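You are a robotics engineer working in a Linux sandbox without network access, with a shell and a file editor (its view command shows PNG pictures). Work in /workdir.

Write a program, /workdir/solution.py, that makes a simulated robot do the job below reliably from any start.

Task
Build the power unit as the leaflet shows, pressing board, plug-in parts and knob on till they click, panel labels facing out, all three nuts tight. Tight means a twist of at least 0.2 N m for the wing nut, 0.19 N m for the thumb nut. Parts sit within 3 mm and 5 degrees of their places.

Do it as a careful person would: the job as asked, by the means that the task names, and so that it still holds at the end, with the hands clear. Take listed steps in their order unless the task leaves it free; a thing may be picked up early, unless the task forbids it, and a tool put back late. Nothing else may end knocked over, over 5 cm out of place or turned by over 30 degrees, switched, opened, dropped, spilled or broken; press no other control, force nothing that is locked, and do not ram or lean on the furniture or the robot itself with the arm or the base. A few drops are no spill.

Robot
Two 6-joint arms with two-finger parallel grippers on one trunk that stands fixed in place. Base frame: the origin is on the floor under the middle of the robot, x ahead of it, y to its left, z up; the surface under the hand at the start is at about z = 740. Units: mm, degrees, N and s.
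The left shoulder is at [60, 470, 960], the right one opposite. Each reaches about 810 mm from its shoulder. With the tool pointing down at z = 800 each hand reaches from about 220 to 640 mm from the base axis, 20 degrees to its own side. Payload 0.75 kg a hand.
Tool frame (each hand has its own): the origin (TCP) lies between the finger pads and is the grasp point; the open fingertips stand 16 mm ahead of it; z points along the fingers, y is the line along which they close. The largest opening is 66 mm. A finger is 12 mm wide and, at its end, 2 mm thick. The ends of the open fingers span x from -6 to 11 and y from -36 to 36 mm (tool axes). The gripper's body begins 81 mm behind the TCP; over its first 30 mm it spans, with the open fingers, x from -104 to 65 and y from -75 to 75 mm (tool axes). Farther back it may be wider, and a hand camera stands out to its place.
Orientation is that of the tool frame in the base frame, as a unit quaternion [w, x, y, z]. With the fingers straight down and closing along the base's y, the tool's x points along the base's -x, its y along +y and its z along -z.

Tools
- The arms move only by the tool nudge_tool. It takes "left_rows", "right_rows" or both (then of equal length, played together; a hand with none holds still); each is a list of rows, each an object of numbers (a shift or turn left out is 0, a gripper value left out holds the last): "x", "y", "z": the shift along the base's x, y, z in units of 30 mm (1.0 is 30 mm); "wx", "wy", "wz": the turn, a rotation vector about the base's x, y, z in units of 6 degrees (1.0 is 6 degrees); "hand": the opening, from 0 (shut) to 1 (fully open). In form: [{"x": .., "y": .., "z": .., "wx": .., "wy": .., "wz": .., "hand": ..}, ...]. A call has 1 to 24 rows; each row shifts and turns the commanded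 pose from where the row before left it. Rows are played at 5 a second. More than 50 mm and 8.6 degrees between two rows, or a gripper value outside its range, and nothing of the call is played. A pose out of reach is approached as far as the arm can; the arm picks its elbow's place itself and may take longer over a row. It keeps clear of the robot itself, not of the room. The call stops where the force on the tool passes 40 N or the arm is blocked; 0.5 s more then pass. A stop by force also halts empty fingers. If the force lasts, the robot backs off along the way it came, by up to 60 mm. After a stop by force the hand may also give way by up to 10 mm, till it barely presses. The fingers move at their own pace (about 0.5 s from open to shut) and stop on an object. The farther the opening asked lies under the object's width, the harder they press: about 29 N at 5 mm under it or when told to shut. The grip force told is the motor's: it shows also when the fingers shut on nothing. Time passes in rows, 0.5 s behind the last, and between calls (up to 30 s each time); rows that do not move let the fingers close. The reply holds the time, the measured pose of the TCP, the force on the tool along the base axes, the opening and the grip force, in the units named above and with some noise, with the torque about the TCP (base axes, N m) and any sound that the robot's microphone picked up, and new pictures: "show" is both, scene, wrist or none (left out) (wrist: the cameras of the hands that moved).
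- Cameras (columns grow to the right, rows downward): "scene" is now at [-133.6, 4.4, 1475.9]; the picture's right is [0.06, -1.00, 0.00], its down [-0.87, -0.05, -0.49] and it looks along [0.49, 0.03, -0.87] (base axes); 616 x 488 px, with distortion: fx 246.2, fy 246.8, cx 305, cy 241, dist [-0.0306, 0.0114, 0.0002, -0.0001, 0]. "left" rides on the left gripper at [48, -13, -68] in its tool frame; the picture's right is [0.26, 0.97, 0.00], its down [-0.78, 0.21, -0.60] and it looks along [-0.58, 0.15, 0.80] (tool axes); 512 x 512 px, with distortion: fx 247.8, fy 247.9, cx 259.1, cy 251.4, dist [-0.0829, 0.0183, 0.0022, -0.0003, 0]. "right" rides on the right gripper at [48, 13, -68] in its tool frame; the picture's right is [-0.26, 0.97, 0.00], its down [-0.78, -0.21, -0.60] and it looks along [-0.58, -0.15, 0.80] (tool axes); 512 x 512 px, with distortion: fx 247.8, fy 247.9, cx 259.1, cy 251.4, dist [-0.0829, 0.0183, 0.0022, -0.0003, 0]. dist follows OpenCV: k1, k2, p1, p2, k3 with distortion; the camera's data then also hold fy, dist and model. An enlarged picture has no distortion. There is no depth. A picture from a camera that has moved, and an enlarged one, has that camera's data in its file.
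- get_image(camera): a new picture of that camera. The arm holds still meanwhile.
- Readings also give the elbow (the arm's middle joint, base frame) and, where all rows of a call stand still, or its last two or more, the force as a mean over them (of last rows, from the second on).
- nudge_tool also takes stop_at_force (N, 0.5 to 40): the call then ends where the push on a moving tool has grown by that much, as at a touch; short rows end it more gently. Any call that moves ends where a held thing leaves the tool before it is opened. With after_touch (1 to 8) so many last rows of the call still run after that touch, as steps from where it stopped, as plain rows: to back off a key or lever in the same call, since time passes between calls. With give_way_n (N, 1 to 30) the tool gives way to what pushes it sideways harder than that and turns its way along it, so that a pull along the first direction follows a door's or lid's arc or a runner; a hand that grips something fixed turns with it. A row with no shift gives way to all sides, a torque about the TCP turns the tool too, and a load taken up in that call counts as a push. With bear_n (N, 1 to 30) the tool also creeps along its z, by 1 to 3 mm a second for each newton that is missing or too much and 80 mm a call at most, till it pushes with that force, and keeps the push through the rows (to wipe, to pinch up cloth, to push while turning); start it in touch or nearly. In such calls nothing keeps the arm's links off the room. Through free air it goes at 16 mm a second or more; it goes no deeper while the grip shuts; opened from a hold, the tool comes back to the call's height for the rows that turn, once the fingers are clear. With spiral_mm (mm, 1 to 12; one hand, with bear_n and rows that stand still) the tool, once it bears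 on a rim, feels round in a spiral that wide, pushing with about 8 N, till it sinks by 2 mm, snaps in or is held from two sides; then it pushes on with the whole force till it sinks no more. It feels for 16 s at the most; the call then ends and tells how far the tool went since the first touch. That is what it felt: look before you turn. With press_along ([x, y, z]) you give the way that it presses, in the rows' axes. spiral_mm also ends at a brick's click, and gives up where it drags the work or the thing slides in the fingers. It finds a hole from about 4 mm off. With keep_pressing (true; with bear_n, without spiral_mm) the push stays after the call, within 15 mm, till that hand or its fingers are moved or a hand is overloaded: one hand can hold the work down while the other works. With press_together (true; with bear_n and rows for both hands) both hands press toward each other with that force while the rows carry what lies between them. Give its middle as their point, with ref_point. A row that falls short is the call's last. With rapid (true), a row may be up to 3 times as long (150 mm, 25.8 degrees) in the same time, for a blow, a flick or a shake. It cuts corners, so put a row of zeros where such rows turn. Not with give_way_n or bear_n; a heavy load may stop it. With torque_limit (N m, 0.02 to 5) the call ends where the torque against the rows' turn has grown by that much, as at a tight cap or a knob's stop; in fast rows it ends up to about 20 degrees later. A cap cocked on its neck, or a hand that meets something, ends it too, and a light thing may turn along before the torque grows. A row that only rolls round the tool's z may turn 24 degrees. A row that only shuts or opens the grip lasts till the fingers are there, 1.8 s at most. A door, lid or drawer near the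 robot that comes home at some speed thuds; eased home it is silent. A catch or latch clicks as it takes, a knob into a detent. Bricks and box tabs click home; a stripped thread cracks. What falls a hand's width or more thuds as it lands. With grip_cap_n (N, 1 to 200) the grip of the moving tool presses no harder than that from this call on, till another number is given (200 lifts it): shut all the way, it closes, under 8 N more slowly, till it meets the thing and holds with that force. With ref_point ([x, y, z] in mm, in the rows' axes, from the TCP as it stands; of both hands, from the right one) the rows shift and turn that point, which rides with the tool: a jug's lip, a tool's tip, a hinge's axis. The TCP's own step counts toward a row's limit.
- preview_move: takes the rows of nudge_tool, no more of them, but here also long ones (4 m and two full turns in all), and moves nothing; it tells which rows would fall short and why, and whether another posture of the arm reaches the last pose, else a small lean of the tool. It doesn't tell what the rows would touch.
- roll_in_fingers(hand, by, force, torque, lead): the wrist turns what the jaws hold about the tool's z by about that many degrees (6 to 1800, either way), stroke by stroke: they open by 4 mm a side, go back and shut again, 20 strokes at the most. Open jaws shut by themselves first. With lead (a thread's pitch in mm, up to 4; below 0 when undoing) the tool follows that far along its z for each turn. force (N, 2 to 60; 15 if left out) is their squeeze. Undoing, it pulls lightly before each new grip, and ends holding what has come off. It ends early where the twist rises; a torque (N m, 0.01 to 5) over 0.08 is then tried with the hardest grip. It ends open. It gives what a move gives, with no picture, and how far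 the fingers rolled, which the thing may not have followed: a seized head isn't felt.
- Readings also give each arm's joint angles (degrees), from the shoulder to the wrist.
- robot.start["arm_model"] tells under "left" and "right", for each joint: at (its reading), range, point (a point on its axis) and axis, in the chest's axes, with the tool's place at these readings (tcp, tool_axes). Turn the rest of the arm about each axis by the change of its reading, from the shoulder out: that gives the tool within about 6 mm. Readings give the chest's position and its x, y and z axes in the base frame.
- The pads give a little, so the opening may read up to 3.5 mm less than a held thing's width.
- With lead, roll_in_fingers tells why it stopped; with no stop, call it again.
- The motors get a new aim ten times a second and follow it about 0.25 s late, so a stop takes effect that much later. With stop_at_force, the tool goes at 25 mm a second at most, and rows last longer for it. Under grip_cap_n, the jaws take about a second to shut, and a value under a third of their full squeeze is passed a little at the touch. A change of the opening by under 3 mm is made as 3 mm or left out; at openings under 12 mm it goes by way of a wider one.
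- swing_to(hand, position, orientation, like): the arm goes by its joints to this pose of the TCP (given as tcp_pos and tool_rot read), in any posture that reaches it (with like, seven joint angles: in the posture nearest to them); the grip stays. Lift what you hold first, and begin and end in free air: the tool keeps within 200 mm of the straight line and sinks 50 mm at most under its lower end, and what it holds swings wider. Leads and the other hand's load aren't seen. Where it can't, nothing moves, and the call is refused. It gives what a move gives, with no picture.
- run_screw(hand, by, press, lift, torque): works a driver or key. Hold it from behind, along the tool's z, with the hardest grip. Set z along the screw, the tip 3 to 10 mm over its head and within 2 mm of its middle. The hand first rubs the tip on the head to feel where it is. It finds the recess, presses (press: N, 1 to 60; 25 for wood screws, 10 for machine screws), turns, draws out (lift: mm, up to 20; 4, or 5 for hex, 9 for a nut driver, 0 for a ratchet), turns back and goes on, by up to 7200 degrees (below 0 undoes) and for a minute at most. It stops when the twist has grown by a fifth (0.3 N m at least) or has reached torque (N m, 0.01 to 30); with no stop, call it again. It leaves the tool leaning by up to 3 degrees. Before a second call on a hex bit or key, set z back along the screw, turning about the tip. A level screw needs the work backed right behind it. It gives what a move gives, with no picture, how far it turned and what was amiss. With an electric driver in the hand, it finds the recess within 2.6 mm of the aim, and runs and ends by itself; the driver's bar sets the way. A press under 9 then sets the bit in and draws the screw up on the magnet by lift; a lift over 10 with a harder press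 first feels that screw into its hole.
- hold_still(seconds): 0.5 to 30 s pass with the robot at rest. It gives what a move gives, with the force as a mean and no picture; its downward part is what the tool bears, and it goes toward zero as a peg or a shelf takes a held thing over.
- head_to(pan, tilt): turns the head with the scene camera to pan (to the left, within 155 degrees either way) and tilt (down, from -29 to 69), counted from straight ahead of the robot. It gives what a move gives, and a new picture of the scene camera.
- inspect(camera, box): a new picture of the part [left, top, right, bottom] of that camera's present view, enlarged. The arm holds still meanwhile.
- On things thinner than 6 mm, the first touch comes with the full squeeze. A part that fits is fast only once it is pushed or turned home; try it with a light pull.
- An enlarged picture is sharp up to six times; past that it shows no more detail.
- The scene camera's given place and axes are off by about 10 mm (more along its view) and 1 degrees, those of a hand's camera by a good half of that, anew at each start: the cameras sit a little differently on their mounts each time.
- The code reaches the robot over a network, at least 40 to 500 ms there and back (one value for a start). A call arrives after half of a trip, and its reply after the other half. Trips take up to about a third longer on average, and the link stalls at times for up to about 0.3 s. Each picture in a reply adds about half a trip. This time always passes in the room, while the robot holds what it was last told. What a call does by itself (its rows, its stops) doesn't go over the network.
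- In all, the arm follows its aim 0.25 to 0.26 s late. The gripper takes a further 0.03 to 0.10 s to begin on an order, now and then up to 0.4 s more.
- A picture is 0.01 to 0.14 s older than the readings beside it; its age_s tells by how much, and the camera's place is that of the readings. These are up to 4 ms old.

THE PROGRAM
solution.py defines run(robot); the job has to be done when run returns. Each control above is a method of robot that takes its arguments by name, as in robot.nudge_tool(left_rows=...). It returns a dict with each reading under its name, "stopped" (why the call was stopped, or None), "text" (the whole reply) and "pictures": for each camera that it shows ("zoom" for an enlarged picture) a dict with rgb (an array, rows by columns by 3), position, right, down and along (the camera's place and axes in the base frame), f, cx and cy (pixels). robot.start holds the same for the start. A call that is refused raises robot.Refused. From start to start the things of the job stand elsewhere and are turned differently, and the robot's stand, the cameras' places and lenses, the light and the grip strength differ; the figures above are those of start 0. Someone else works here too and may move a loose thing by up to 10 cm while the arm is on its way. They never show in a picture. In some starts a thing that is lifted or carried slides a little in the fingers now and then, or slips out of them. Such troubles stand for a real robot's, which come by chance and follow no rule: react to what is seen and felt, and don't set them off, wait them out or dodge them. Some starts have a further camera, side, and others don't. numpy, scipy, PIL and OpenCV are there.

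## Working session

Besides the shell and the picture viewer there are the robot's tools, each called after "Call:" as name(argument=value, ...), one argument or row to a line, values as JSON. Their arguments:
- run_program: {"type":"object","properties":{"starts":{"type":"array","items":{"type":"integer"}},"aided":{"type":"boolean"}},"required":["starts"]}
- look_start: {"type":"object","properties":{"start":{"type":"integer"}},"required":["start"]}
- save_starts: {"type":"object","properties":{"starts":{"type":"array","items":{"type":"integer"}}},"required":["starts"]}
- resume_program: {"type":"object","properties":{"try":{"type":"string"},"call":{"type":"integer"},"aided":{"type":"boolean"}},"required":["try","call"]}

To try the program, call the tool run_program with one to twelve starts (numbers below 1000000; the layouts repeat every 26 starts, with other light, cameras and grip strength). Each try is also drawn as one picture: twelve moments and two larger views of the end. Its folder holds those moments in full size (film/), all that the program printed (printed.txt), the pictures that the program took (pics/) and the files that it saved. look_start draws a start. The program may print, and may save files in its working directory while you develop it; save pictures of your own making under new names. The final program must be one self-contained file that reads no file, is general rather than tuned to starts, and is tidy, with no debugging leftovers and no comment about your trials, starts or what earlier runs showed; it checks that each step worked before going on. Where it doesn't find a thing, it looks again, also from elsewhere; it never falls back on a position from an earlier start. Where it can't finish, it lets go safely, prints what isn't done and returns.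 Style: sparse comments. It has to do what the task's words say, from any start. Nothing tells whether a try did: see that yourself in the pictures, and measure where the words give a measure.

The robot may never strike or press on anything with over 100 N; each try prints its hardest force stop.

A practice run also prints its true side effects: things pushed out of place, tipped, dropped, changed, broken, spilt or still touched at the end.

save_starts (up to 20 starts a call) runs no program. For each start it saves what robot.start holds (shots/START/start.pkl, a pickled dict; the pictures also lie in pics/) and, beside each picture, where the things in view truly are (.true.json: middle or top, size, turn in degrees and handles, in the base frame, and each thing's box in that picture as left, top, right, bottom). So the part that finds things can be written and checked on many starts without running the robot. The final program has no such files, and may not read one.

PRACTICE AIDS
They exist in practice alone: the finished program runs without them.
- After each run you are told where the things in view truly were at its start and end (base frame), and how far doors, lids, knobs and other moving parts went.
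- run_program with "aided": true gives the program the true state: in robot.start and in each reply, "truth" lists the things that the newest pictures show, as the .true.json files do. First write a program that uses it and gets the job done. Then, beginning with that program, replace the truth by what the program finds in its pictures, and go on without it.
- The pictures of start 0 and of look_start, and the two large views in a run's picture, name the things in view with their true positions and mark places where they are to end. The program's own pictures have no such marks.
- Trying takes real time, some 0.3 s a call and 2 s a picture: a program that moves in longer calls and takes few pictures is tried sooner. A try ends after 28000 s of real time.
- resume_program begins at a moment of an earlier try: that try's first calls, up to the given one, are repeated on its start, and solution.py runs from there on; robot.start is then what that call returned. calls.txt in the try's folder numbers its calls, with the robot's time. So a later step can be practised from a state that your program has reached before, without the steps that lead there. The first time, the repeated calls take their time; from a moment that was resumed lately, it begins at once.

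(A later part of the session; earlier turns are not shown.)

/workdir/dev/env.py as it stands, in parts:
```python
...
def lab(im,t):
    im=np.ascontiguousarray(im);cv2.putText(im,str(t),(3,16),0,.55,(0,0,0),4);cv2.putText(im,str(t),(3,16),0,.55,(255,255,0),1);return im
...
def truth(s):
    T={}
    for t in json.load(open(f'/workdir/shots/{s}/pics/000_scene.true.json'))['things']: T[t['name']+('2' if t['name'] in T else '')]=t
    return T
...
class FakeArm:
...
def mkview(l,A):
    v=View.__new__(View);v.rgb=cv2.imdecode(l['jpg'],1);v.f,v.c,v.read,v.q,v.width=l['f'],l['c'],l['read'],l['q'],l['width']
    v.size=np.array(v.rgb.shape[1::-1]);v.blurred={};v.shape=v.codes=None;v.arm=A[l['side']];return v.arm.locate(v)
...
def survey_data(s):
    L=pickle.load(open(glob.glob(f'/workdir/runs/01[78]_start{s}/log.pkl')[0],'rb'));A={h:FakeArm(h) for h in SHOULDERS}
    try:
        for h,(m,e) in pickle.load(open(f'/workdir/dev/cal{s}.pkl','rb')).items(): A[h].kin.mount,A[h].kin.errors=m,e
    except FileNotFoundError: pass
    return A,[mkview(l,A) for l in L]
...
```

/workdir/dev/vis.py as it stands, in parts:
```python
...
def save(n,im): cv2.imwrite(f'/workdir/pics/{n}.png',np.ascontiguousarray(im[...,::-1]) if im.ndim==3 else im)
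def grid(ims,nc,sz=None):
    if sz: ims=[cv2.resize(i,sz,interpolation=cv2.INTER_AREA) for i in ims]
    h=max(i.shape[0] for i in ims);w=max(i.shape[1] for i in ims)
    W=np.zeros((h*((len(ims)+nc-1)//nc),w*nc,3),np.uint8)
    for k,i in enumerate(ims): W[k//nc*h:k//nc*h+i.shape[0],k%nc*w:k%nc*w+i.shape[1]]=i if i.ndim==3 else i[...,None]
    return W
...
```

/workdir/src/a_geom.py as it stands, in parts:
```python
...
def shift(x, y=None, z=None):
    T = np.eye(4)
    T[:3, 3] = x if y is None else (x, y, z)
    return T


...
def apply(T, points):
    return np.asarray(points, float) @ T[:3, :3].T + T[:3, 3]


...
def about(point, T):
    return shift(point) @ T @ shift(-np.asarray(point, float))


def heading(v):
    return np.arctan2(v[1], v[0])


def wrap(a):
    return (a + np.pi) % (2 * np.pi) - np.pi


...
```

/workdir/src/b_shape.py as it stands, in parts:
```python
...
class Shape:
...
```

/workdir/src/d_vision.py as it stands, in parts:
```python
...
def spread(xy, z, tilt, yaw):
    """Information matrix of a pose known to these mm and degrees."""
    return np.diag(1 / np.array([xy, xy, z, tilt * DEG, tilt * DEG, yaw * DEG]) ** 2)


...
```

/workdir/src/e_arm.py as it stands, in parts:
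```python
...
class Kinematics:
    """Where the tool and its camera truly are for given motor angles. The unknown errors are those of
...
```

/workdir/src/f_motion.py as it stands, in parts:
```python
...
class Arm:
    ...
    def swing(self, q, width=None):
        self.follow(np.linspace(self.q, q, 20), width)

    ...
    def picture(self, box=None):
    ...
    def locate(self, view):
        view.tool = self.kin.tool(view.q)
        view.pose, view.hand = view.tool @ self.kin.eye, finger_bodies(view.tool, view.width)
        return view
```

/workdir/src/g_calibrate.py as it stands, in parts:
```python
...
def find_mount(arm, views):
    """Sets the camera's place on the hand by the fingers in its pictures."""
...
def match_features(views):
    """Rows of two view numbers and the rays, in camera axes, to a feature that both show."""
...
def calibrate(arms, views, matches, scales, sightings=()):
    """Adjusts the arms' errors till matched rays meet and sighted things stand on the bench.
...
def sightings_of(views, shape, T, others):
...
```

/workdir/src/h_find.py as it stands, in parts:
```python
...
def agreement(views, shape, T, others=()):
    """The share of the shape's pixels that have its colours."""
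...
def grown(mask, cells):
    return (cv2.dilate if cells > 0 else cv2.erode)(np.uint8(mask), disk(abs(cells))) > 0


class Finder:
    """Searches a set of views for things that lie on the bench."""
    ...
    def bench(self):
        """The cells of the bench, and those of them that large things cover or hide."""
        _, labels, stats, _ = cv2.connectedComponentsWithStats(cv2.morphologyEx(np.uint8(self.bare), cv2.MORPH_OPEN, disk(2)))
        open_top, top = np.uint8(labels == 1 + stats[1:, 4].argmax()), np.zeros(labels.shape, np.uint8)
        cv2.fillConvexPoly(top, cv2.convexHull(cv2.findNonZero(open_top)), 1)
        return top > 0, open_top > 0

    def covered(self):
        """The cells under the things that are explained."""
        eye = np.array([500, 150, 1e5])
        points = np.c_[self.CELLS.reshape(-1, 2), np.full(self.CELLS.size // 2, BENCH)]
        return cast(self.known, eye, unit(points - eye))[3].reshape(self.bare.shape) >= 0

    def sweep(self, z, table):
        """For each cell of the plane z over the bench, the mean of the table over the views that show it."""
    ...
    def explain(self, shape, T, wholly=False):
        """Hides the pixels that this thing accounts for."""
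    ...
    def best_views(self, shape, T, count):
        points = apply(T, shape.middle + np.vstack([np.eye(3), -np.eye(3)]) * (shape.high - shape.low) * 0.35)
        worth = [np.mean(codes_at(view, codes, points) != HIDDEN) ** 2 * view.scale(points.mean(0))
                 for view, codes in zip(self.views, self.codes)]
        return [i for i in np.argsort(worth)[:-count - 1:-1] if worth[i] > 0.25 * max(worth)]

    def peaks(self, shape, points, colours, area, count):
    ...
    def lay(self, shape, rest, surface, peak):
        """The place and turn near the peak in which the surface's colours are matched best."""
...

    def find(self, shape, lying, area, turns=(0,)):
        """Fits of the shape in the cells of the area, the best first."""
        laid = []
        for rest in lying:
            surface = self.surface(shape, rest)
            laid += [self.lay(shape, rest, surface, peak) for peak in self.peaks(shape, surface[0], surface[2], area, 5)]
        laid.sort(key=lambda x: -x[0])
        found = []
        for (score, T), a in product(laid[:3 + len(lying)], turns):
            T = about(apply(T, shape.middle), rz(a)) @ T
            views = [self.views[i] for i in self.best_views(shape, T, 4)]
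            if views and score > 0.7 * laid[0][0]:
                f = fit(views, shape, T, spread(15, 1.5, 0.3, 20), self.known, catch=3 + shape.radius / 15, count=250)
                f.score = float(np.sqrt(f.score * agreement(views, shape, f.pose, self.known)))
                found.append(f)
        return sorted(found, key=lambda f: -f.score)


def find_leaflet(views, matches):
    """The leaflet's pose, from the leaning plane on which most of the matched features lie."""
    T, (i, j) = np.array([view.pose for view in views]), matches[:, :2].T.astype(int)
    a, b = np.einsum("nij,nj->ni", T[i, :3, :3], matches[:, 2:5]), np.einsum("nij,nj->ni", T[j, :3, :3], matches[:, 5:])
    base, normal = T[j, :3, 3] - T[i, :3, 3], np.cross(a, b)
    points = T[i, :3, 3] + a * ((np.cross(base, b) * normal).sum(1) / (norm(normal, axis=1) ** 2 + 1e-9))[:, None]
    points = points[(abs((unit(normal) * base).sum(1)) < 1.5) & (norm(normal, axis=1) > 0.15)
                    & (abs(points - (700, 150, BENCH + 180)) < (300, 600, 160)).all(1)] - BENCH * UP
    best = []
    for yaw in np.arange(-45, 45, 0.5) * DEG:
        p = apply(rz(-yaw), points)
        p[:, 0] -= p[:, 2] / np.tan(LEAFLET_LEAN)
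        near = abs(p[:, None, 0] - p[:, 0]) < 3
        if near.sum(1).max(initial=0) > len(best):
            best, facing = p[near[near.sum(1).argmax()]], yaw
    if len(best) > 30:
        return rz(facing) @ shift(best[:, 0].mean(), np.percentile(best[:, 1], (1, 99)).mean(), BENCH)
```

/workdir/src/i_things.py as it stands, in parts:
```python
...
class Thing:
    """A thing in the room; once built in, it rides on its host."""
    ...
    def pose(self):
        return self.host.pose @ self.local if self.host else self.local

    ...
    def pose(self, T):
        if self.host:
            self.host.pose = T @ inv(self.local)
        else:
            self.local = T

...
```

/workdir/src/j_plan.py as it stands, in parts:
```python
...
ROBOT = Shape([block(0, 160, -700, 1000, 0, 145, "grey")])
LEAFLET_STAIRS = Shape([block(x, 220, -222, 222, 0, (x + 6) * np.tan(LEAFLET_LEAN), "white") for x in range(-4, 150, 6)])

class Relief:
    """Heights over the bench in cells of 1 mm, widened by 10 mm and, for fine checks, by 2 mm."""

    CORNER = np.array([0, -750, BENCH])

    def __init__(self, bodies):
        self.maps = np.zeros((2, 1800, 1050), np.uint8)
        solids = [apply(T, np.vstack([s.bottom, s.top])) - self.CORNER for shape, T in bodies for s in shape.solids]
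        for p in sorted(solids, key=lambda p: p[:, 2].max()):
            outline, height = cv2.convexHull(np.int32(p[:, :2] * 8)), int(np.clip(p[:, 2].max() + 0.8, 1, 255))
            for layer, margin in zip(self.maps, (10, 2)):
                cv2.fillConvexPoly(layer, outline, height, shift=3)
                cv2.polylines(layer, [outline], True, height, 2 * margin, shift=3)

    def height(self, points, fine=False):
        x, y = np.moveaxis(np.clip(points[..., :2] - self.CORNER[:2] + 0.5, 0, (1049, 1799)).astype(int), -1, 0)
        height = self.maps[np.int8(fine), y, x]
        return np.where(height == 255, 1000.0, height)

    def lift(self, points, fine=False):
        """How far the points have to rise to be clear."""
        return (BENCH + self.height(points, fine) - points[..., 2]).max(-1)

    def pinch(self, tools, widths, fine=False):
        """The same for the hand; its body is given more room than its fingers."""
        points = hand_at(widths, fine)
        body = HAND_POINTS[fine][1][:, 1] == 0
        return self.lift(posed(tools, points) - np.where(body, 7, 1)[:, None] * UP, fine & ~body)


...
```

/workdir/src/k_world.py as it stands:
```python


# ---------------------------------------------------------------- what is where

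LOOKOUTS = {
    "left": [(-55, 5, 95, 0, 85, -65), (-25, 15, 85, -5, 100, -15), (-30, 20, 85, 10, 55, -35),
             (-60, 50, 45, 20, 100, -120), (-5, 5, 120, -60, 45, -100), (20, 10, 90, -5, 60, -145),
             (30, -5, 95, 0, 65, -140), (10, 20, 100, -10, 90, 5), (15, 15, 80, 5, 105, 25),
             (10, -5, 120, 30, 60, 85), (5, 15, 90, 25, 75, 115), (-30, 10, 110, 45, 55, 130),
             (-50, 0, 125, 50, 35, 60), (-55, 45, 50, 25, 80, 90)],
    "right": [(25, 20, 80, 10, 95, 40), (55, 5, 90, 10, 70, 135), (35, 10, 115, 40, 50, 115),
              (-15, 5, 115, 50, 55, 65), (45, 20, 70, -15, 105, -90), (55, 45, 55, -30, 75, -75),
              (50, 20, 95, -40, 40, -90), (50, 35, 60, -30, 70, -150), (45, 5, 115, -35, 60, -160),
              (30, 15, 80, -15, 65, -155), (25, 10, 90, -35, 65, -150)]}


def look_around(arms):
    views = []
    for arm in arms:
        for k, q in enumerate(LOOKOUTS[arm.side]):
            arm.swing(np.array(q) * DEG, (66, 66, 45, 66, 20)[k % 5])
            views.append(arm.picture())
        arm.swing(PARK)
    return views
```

Call:
run_program(
  starts=[0],
  aided=true,
)

```text
start 0: the program ran to its end; ended at 90 s after 55 calls; force stops 0; side effects: none; picture: runs/023_start0/film.png
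truly, at the start (base frame, mm): unit chassis middle [487.0, 263.0, 781.0], turned -96.0 degrees; white transformer seat middle [270.0, 414.0, 747.0], turned -168.0 degrees; ring transformer middle [315.0, 256.0, 755.0], turned -89.0 degrees; clamp disc middle [353.0, -60.0, 744.0], turned 168.0 degrees; case fan middle [296.0, -135.0, 765.0], turned -46.0 degrees; white front panel middle [490.0, 555.0, 775.0], turned -90.0 degrees; black rear panel middle [530.0, 555.0, 775.0], turned -90.0 degrees; unit lid middle [346.0, 636.0, 753.0], turned -79.0 degrees; main board middle [530.0, 7.0, 752.0], turned -87.0 degrees; blue capacitor middle [426.0, 49.0, 752.0], turned 85.0 degrees; blue capacitor middle [465.0, -241.0, 752.0], turned 132.0 degrees; yellow choke middle [353.0, -271.0, 751.0], turned 86.0 degrees; red relay middle [572.0, -174.0, 751.0], turned 159.0 degrees; black heat sink middle [398.0, -164.0, 756.0], turned 60.0 degrees; white fuse middle [276.0, 25.0, 755.0], turned -90.0 degrees; white fuse middle [312.0, 25.0, 755.0], turned -90.0 degrees
truly, at the end (base frame, mm): unit chassis middle [487.0, 263.0, 781.0], turned -96.0 degrees; white transformer seat middle [270.0, 414.0, 747.0], turned -168.0 degrees; ring transformer middle [315.0, 256.0, 755.0], turned -89.0 degrees; clamp disc middle [353.0, -60.0, 744.0], turned 168.0 degrees; case fan middle [296.0, -135.0, 765.0], turned -46.0 degrees; white front panel middle [490.0, 555.0, 775.0], turned -90.0 degrees; black rear panel middle [530.0, 555.0, 775.0], turned -90.0 degrees; unit lid middle [346.0, 636.0, 753.0], turned -79.0 degrees; main board middle [530.0, 7.0, 752.0], turned -87.0 degrees; blue capacitor middle [426.0, 49.0, 752.0], turned 85.0 degrees; blue capacitor middle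 [465.0, -241.0, 752.0], turned 132.0 degrees; yellow choke middle [353.0, -271.0, 751.0], turned 86.0 degrees; red relay middle [572.0, -174.0, 751.0], turned 159.0 degrees; black heat sink middle [398.0, -164.0, 756.0], turned 60.0 degrees; white fuse middle [276.0, 25.0, 755.0], turned -90.0 degrees; white fuse middle [312.0, 25.0, 755.0], turned -90.0 degrees
```

```bash
cd /workdir && cat >> dev/env.py <<'EOF'
def run_views(suffix,lo=0,hi=55,A=None):
    d=sorted(glob.glob(f'/workdir/runs/*{suffix}'))[-1];A=A or {h:FakeArm(h) for h in SHOULDERS};V=[]
    for n in sorted(int(os.path.basename(f)[:-4]) for f in glob.glob(d+'/v/*.pkl')):
        if lo<=n<=hi: V.append(mkview(pickle.load(open(f'{d}/v/{n}.pkl','rb')),A));V[-1].n=n
    return A,V
EOF
cat > dev/w1.py <<'EOF'
exec(open('/workdir/dev/env.py').read())
def together(name,*parts): return Shape(SHAPES[name].solids+[s.at(T) for n,T in parts for s in SHAPES[n].solids])
SH=dict(SHAPES);SH['rack']=together('rack',('front panel',shift(0,-20,4)),('rear panel',shift(0,20,4)));SH['fuse holder']=together('fuse holder',('fuse',shift(0,-18,8)),('fuse',shift(0,18,8)))
ims=[]
for s in map(int,sys.argv[1:]):
    A,V=survey_data(s);F=Finder(V);out=pickle.load(open(f'dev/found{s}.pkl','rb'))
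    for n,T in out[:-1]: F.explain(SH[n],T,n=='leaflet')
    sh,seen=F.sweep(8,np.r_[1-LIKENESS[:-1,COLOUR['bench']],0].astype('f4'));m=F.sweep(8,LIKENESS[:,COLOUR['metal']])[0]
    im=np.uint8(np.dstack([sh,m,F.covered()*.6+F.bench()[0]*.3])*255)[::-1,::-1][40:];ims.append(lab(cv2.resize(im,None,fx=1.8,fy=1.8),s))
save('c1',grid(ims,2))
EOF
python dev/w1.py 18 5 12 20 4 9 24 1
```

```text
(no output)
```

View /workdir/pics/c1.png

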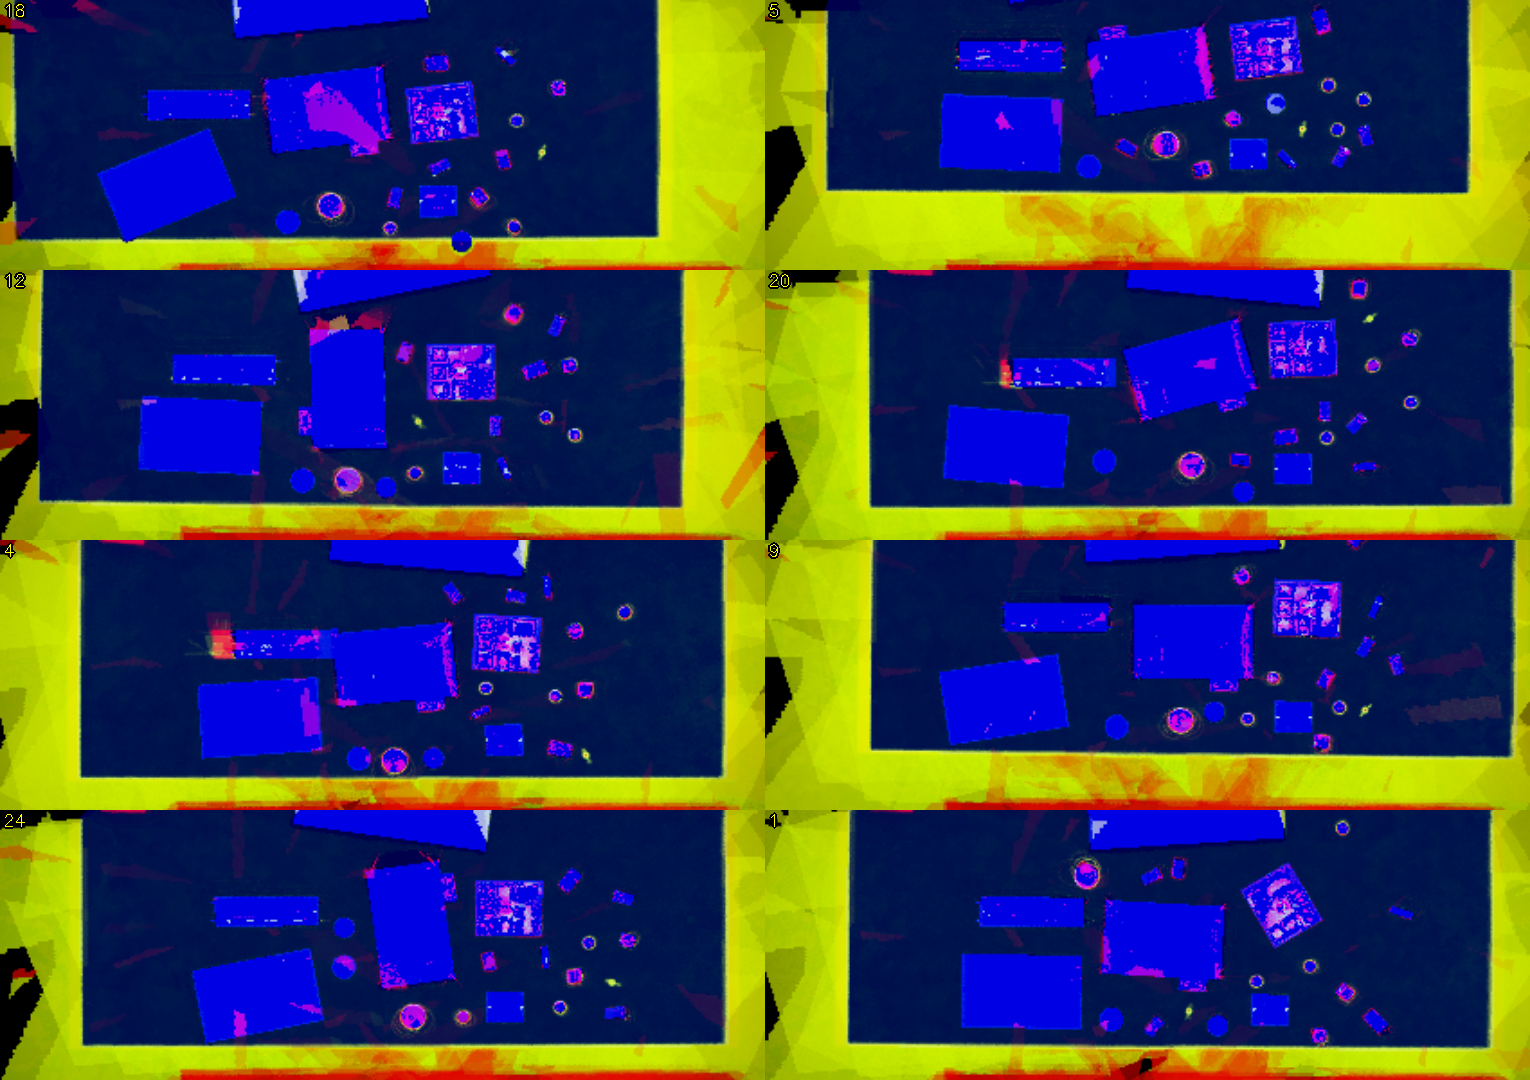

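```bash
cd /workdir && python - <<'EOF'
p='/workdir/src/h_find.py';s=open(p).read()
a=s.index('    def find(self');b=s.index('def find_leaflet')
s=s[:a]+'''    def find(self, shape, lying, area):
        """Fits of the shape in different cells of the area, the best first."""
        laid, found = [], []
        for rest in lying:
            surface = self.surface(shape, rest)
            laid += [self.lay(shape, rest, surface, peak) for peak in self.peaks(shape, surface[0], surface[2], area, 5)]
        laid.sort(key=lambda x: -x[0])
        fits = [self.refine(shape, T) for score, T in laid[:3 + len(lying)] if score > 0.7 * laid[0][0]]
        fits.sort(key=lambda f: -f.score)
        if fits and shape.radius > 70:
            for change in (rz(np.pi), *[shift(x, 0, 0) for x in (-20, 20, -45, 45)], rz(np.pi)):
                other = self.refine(shape, fits[0].pose @ about(shape.middle, change))
                fits[0] = max(fits[0], other, key=lambda f: f.score)
        for f in fits:
            if all(norm(apply(f.pose, shape.middle) - apply(g.pose, shape.middle)) > 15 for g in found):
                found.append(f)
        return found

    def refine(self, shape, T):
        views = [self.views[i] for i in self.best_views(shape, T, 4)]
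        f = fit(views, shape, T, spread(15, 1.5, 0.3, 20), self.known, catch=3 + shape.radius / 15, count=250)
        f.score = float(np.sqrt(f.score * agreement(views, shape, f.pose, self.known)))
        return f


'''+s[b:]
open(p,'w').write(s)
p='/workdir/src/k_world.py';s=open(p).read()
a=s.index('def look_around')
s=s[:a].rstrip()+'''
STOCK = {"rack": [("front panel", shift(0, -20, 4)), ("rear panel", shift(0, 20, 4))],
         "fuse holder": [("fuse", shift(0, -18, 8)), ("fuse", shift(0, 18, 8))]}
LANDMARKS = ["lid", "board", "chassis", "seat"]
SUNDRIES = ["rack", "fuse holder", "transformer", "relay", "capacitor", "capacitor", "terminal block", "knob",
            "choke", "thumb nut", "thumb nut", "disc", "fan", "heat sink", "wing nut"]


def joined(bodies):
    return Shape([s.at(T) for shape, T in bodies for s in shape.solids])


def level(T):
    return shift(*T[:2, 3], BENCH) @ rz(heading(T[:, 0]))


class World:
    """What is where, as far as the hand cameras have shown it."""

    def __init__(self, arms):
        self.arms, self.things, self.leaflet, self.free = arms, [], None, None

    def named(self, name):
        return next(thing for thing in self.things if thing.name == name)

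    def bodies(self, *without):
        return [(thing.shape, thing.pose) for thing in self.things if thing not in without]

    def relief(self, *without):
        room = [(ROBOT, shift(0, 0, BENCH))] + ([] if self.leaflet is None else [(LEAFLET_STAIRS, self.leaflet)])
        return Relief(room + self.bodies(*without))

    def look_around(self, change=0):
        views = []
        for arm in self.arms:
            for k, q in enumerate(LOOKOUTS[arm.side]):
                arm.swing(np.add(q, change) * DEG, (66, 66, 45, 66, 20)[k % 5])
                views.append(arm.picture())
            arm.swing(PARK)
        return views

    def finder(self, views, *without):
        finder = Finder(views)
        if self.leaflet is not None:
            finder.explain(SHAPES["leaflet"], self.leaflet, wholly=True)
        for body in self.bodies(*without):
            finder.explain(*body)
        return finder

    def learn(self, views):
        """Finds the arms' errors."""
        for arm in self.arms:
            find_mount(arm, [view for view in views if view.arm is arm])
        matches = match_features([view.arm.locate(view) for view in views])
        calibrate(self.arms, views, matches, (8, 6, 4, 3, 2, 1, 0.5, 0.3, 0.2, 0.15, 0.15))
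        self.leaflet, self.things = find_leaflet(views, matches), []
        self.recognise(views, LANDMARKS)
        sightings = [sightings_of(views, thing.shape, thing.pose, self.bodies(thing)) for thing in self.things]
        calibrate(self.arms, views, matches, (0.2, 0.15, 0.15, 0.15), sightings)
        self.leaflet, self.things = find_leaflet(views, matches), []

    def recognise(self, views, names):
        """Adds the named things that the views show, and returns the names of the others."""
        finder, missing = self.finder(views), []
        top, open_top = finder.bench()
        for name in names:
            stock = STOCK.get(name, [])
            shape = joined([(SHAPES[part], T) for part, T in [(name, np.eye(4)), *stock]])
            covered = finder.covered()
            area = grown(top, -2) & ~grown(covered, 2) if name == "wing nut" else grown(top, 1) & ~covered
            if shape.radius < 50:
                bulky = grown(grown(~grown(open_top | covered, 1) & ~(finder.bare & grown(open_top, 4)), -9), 13)
                area &= ~bulky | (finder.CELLS[..., 0] < 550)
            fits = finder.find(shape, KINDS[name].lying, area & within_reach(finder.CELLS, 740))
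            note(name[:5] + " " + "/".join("%.0f" % (100 * f.score) for f in fits[:2]))  #D
            if fits and fits[0].score > 0.5:
                finder.explain(shape, fits[0].pose)
                self.things += [Thing(name, fits[0].pose), *[Thing(part, fits[0].pose @ T) for part, T in stock]]
            else:
                missing.append(name)
            for view in views:
                view.blurred = {}
        self.free = top & (finder.bare | grown(finder.covered(), 5))
        return missing
'''
open(p,'w').write(s)
p='/workdir/src/j_plan.py';s=open(p).read()
s=s.replace('class Relief:','''def within_reach(cells, reach):
    return np.min([norm(cells - shoulder[:2], axis=-1) for shoulder in SHOULDERS.values()], 0) < reach


class Relief:''')
open(p,'w').write(s)
p='/workdir/dev/env.py';s=open(p).read()
s+='''NOTES=[]
def note(*a): NOTES.extend(a)
def log(*a): pass
def snap(*a): pass
'''
open(p,'w').write(s)
EOF
cat > dev/w2.py <<'EOF'
exec(open('/workdir/dev/env.py').read())
def against_truth(W,s):
    TR=truth(s%26);txt=''
    for t in W.things:
        c=t.middle;m=[x for k,x in TR.items() if t.name in k and (t.name!='transformer' or 'ring' in k)]
        if m:
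            x=min(m,key=lambda x:norm(c-x['centre']));e=norm(c-x['centre']);y=wrap(heading(t.pose[:,0])-x['yaw']*DEG)/DEG
            if e>4: txt+=f' {t.name}!{e:.0f}'
            if t.shape.radius>70 and abs(y)>3: txt+=f' {t.name}!yaw{y:.0f}'
    return txt
if __name__=='__main__':
  for a in sys.argv[1:]:
    if a.isdigit(): s=int(a);A,V=survey_data(s)
    else: s=int(a.split('start')[1]);A,V=run_views(a)
    for h,x in A.items(): x.kin=Kinematics(h)
    for v in V: v.arm.locate(v)
    W=World(list(A.values()));t0=time.process_time();W.learn(V);t1=time.process_time();NOTES.clear();m=W.recognise(V,LANDMARKS+SUNDRIES)
    print(s,round(t1-t0),round(time.process_time()-t1),m,' '.join(NOTES),'|',against_truth(W,s))
    pickle.dump(({h:(x.kin.mount,x.kin.errors) for h,x in A.items()},[(t.name,t.pose) for t in W.things],W.leaflet,W.free),open(f'/workdir/dev/W{s%26}.pkl','wb'))
EOF
(python dev/w2.py 023_start0 18 5 12 20 > /tmp/a.txt 2>&1 &  python dev/w2.py 4 9 24 1 > /tmp/b.txt 2>&1; wait); cat /tmp/a.txt /tmp/b.txt
```

```text
0 15 23 [] lid 96/20 board 67 chass 81 seat 95 rack 83/65 fuse  89 trans 76 relay 79 capac 71/69 capac 69/12 termi 75 knob 88 choke 74 thumb 74/73 thumb 73 disc 92 fan 81/20 heat  67/0 wing  75 |  lid!8 board!8 chassis!8 seat!6 front panel!10 rear panel!10 fuse!5 fuse!6 transformer!5 relay!9 capacitor!7 capacitor!9 choke!8 disc!6 fan!5 heat sink!8
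18 14 23 [] lid 96/28 board 73 chass 82 seat 95 rack 82/22 fuse  87 trans 75 relay 79 capac 69/69 capac 69/22 termi 79 knob 88 choke 67 thumb 81/78 thumb 77 disc 85/47 fan 83/24 heat  64/13 wing  76 |  lid!6 chassis!5 seat!5 front panel!6 rear panel!6 transformer!5
5 14 22 [] lid 97/31 board 69 chass 81 seat 97 rack 83/64 fuse  90 trans 76 relay 75 capac 72/63 capac 63/14 termi 80 knob 87 choke 73 thumb 84/82 thumb 82 disc 93 fan 81 heat  66 wing  71 |  capacitor!72
12 14 20 [] lid 98/32 board 67 chass 84 seat 96 rack 87 fuse  86 trans 74 relay 70 capac 63/58 capac 58/12 termi 72 knob 84 choke 70 thumb 83/80 thumb 80 disc 84/0 fan 76/58 heat  75/0 wing  72/0 |  lid!8 board!5 chassis!7 seat!6 front panel!8 rear panel!9 transformer!5 relay!6 capacitor!4 capacitor!6 choke!6 disc!5 heat sink!5
20 14 23 [] lid 97 board 73 chass 84 seat 96 rack 82 fuse  87 trans 67 relay 75 capac 70/69 capac 69/37 termi 77 knob 84 choke 66 thumb 82/80 thumb 79 disc 91/43 fan 82/40 heat  68/13 wing  75/56 | 
4 16 25 [] lid 87 board 69 chass 79 seat 94 rack 82/25 fuse  88 trans 74 relay 76 capac 74/65 capac 65/35 termi 63 knob 86 choke 74 thumb 87/81 thumb 81 disc 89 fan 81/47 heat  64/17 wing  74 |  lid!7 board!5 chassis!5 seat!4 front panel!5 rear panel!5 transformer!4 relay!5 capacitor!5 capacitor!4 choke!5 fan!5
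9 13 21 [] lid 98 board 71 chass 82 seat 96 rack 85 fuse  88 trans 75 relay 76 capac 63/38 capac 68/27 termi 75 knob 87 choke 74 thumb 82/80 thumb 80 disc 92 fan 84 heat  69 wing  80/68 |  lid!5 front panel!6 rear panel!6 capacitor!4 fan!4 heat sink!5
24 13 22 [] lid 97 board 69 chass 87 seat 96 rack 83 fuse  89 trans 74 relay 80 capac 67/61 capac 61/33 termi 82 knob 82 choke 66/22 thumb 80/79 thumb 79 disc 89 fan 87/17 heat  65/18 wing  80 |  fuse!4 fuse!4 capacitor!5 capacitor!4 choke!5 fan!4 heat sink!5
1 14 22 [] lid 98 board 69 chass 84 seat 96 rack 83 fuse  89 trans 72 relay 78 capac 73/67 capac 67/35 termi 78 knob 87 choke 65 thumb 79/76 thumb 76 disc 90/44 fan 79/35 heat  71 wing  71 | 
```

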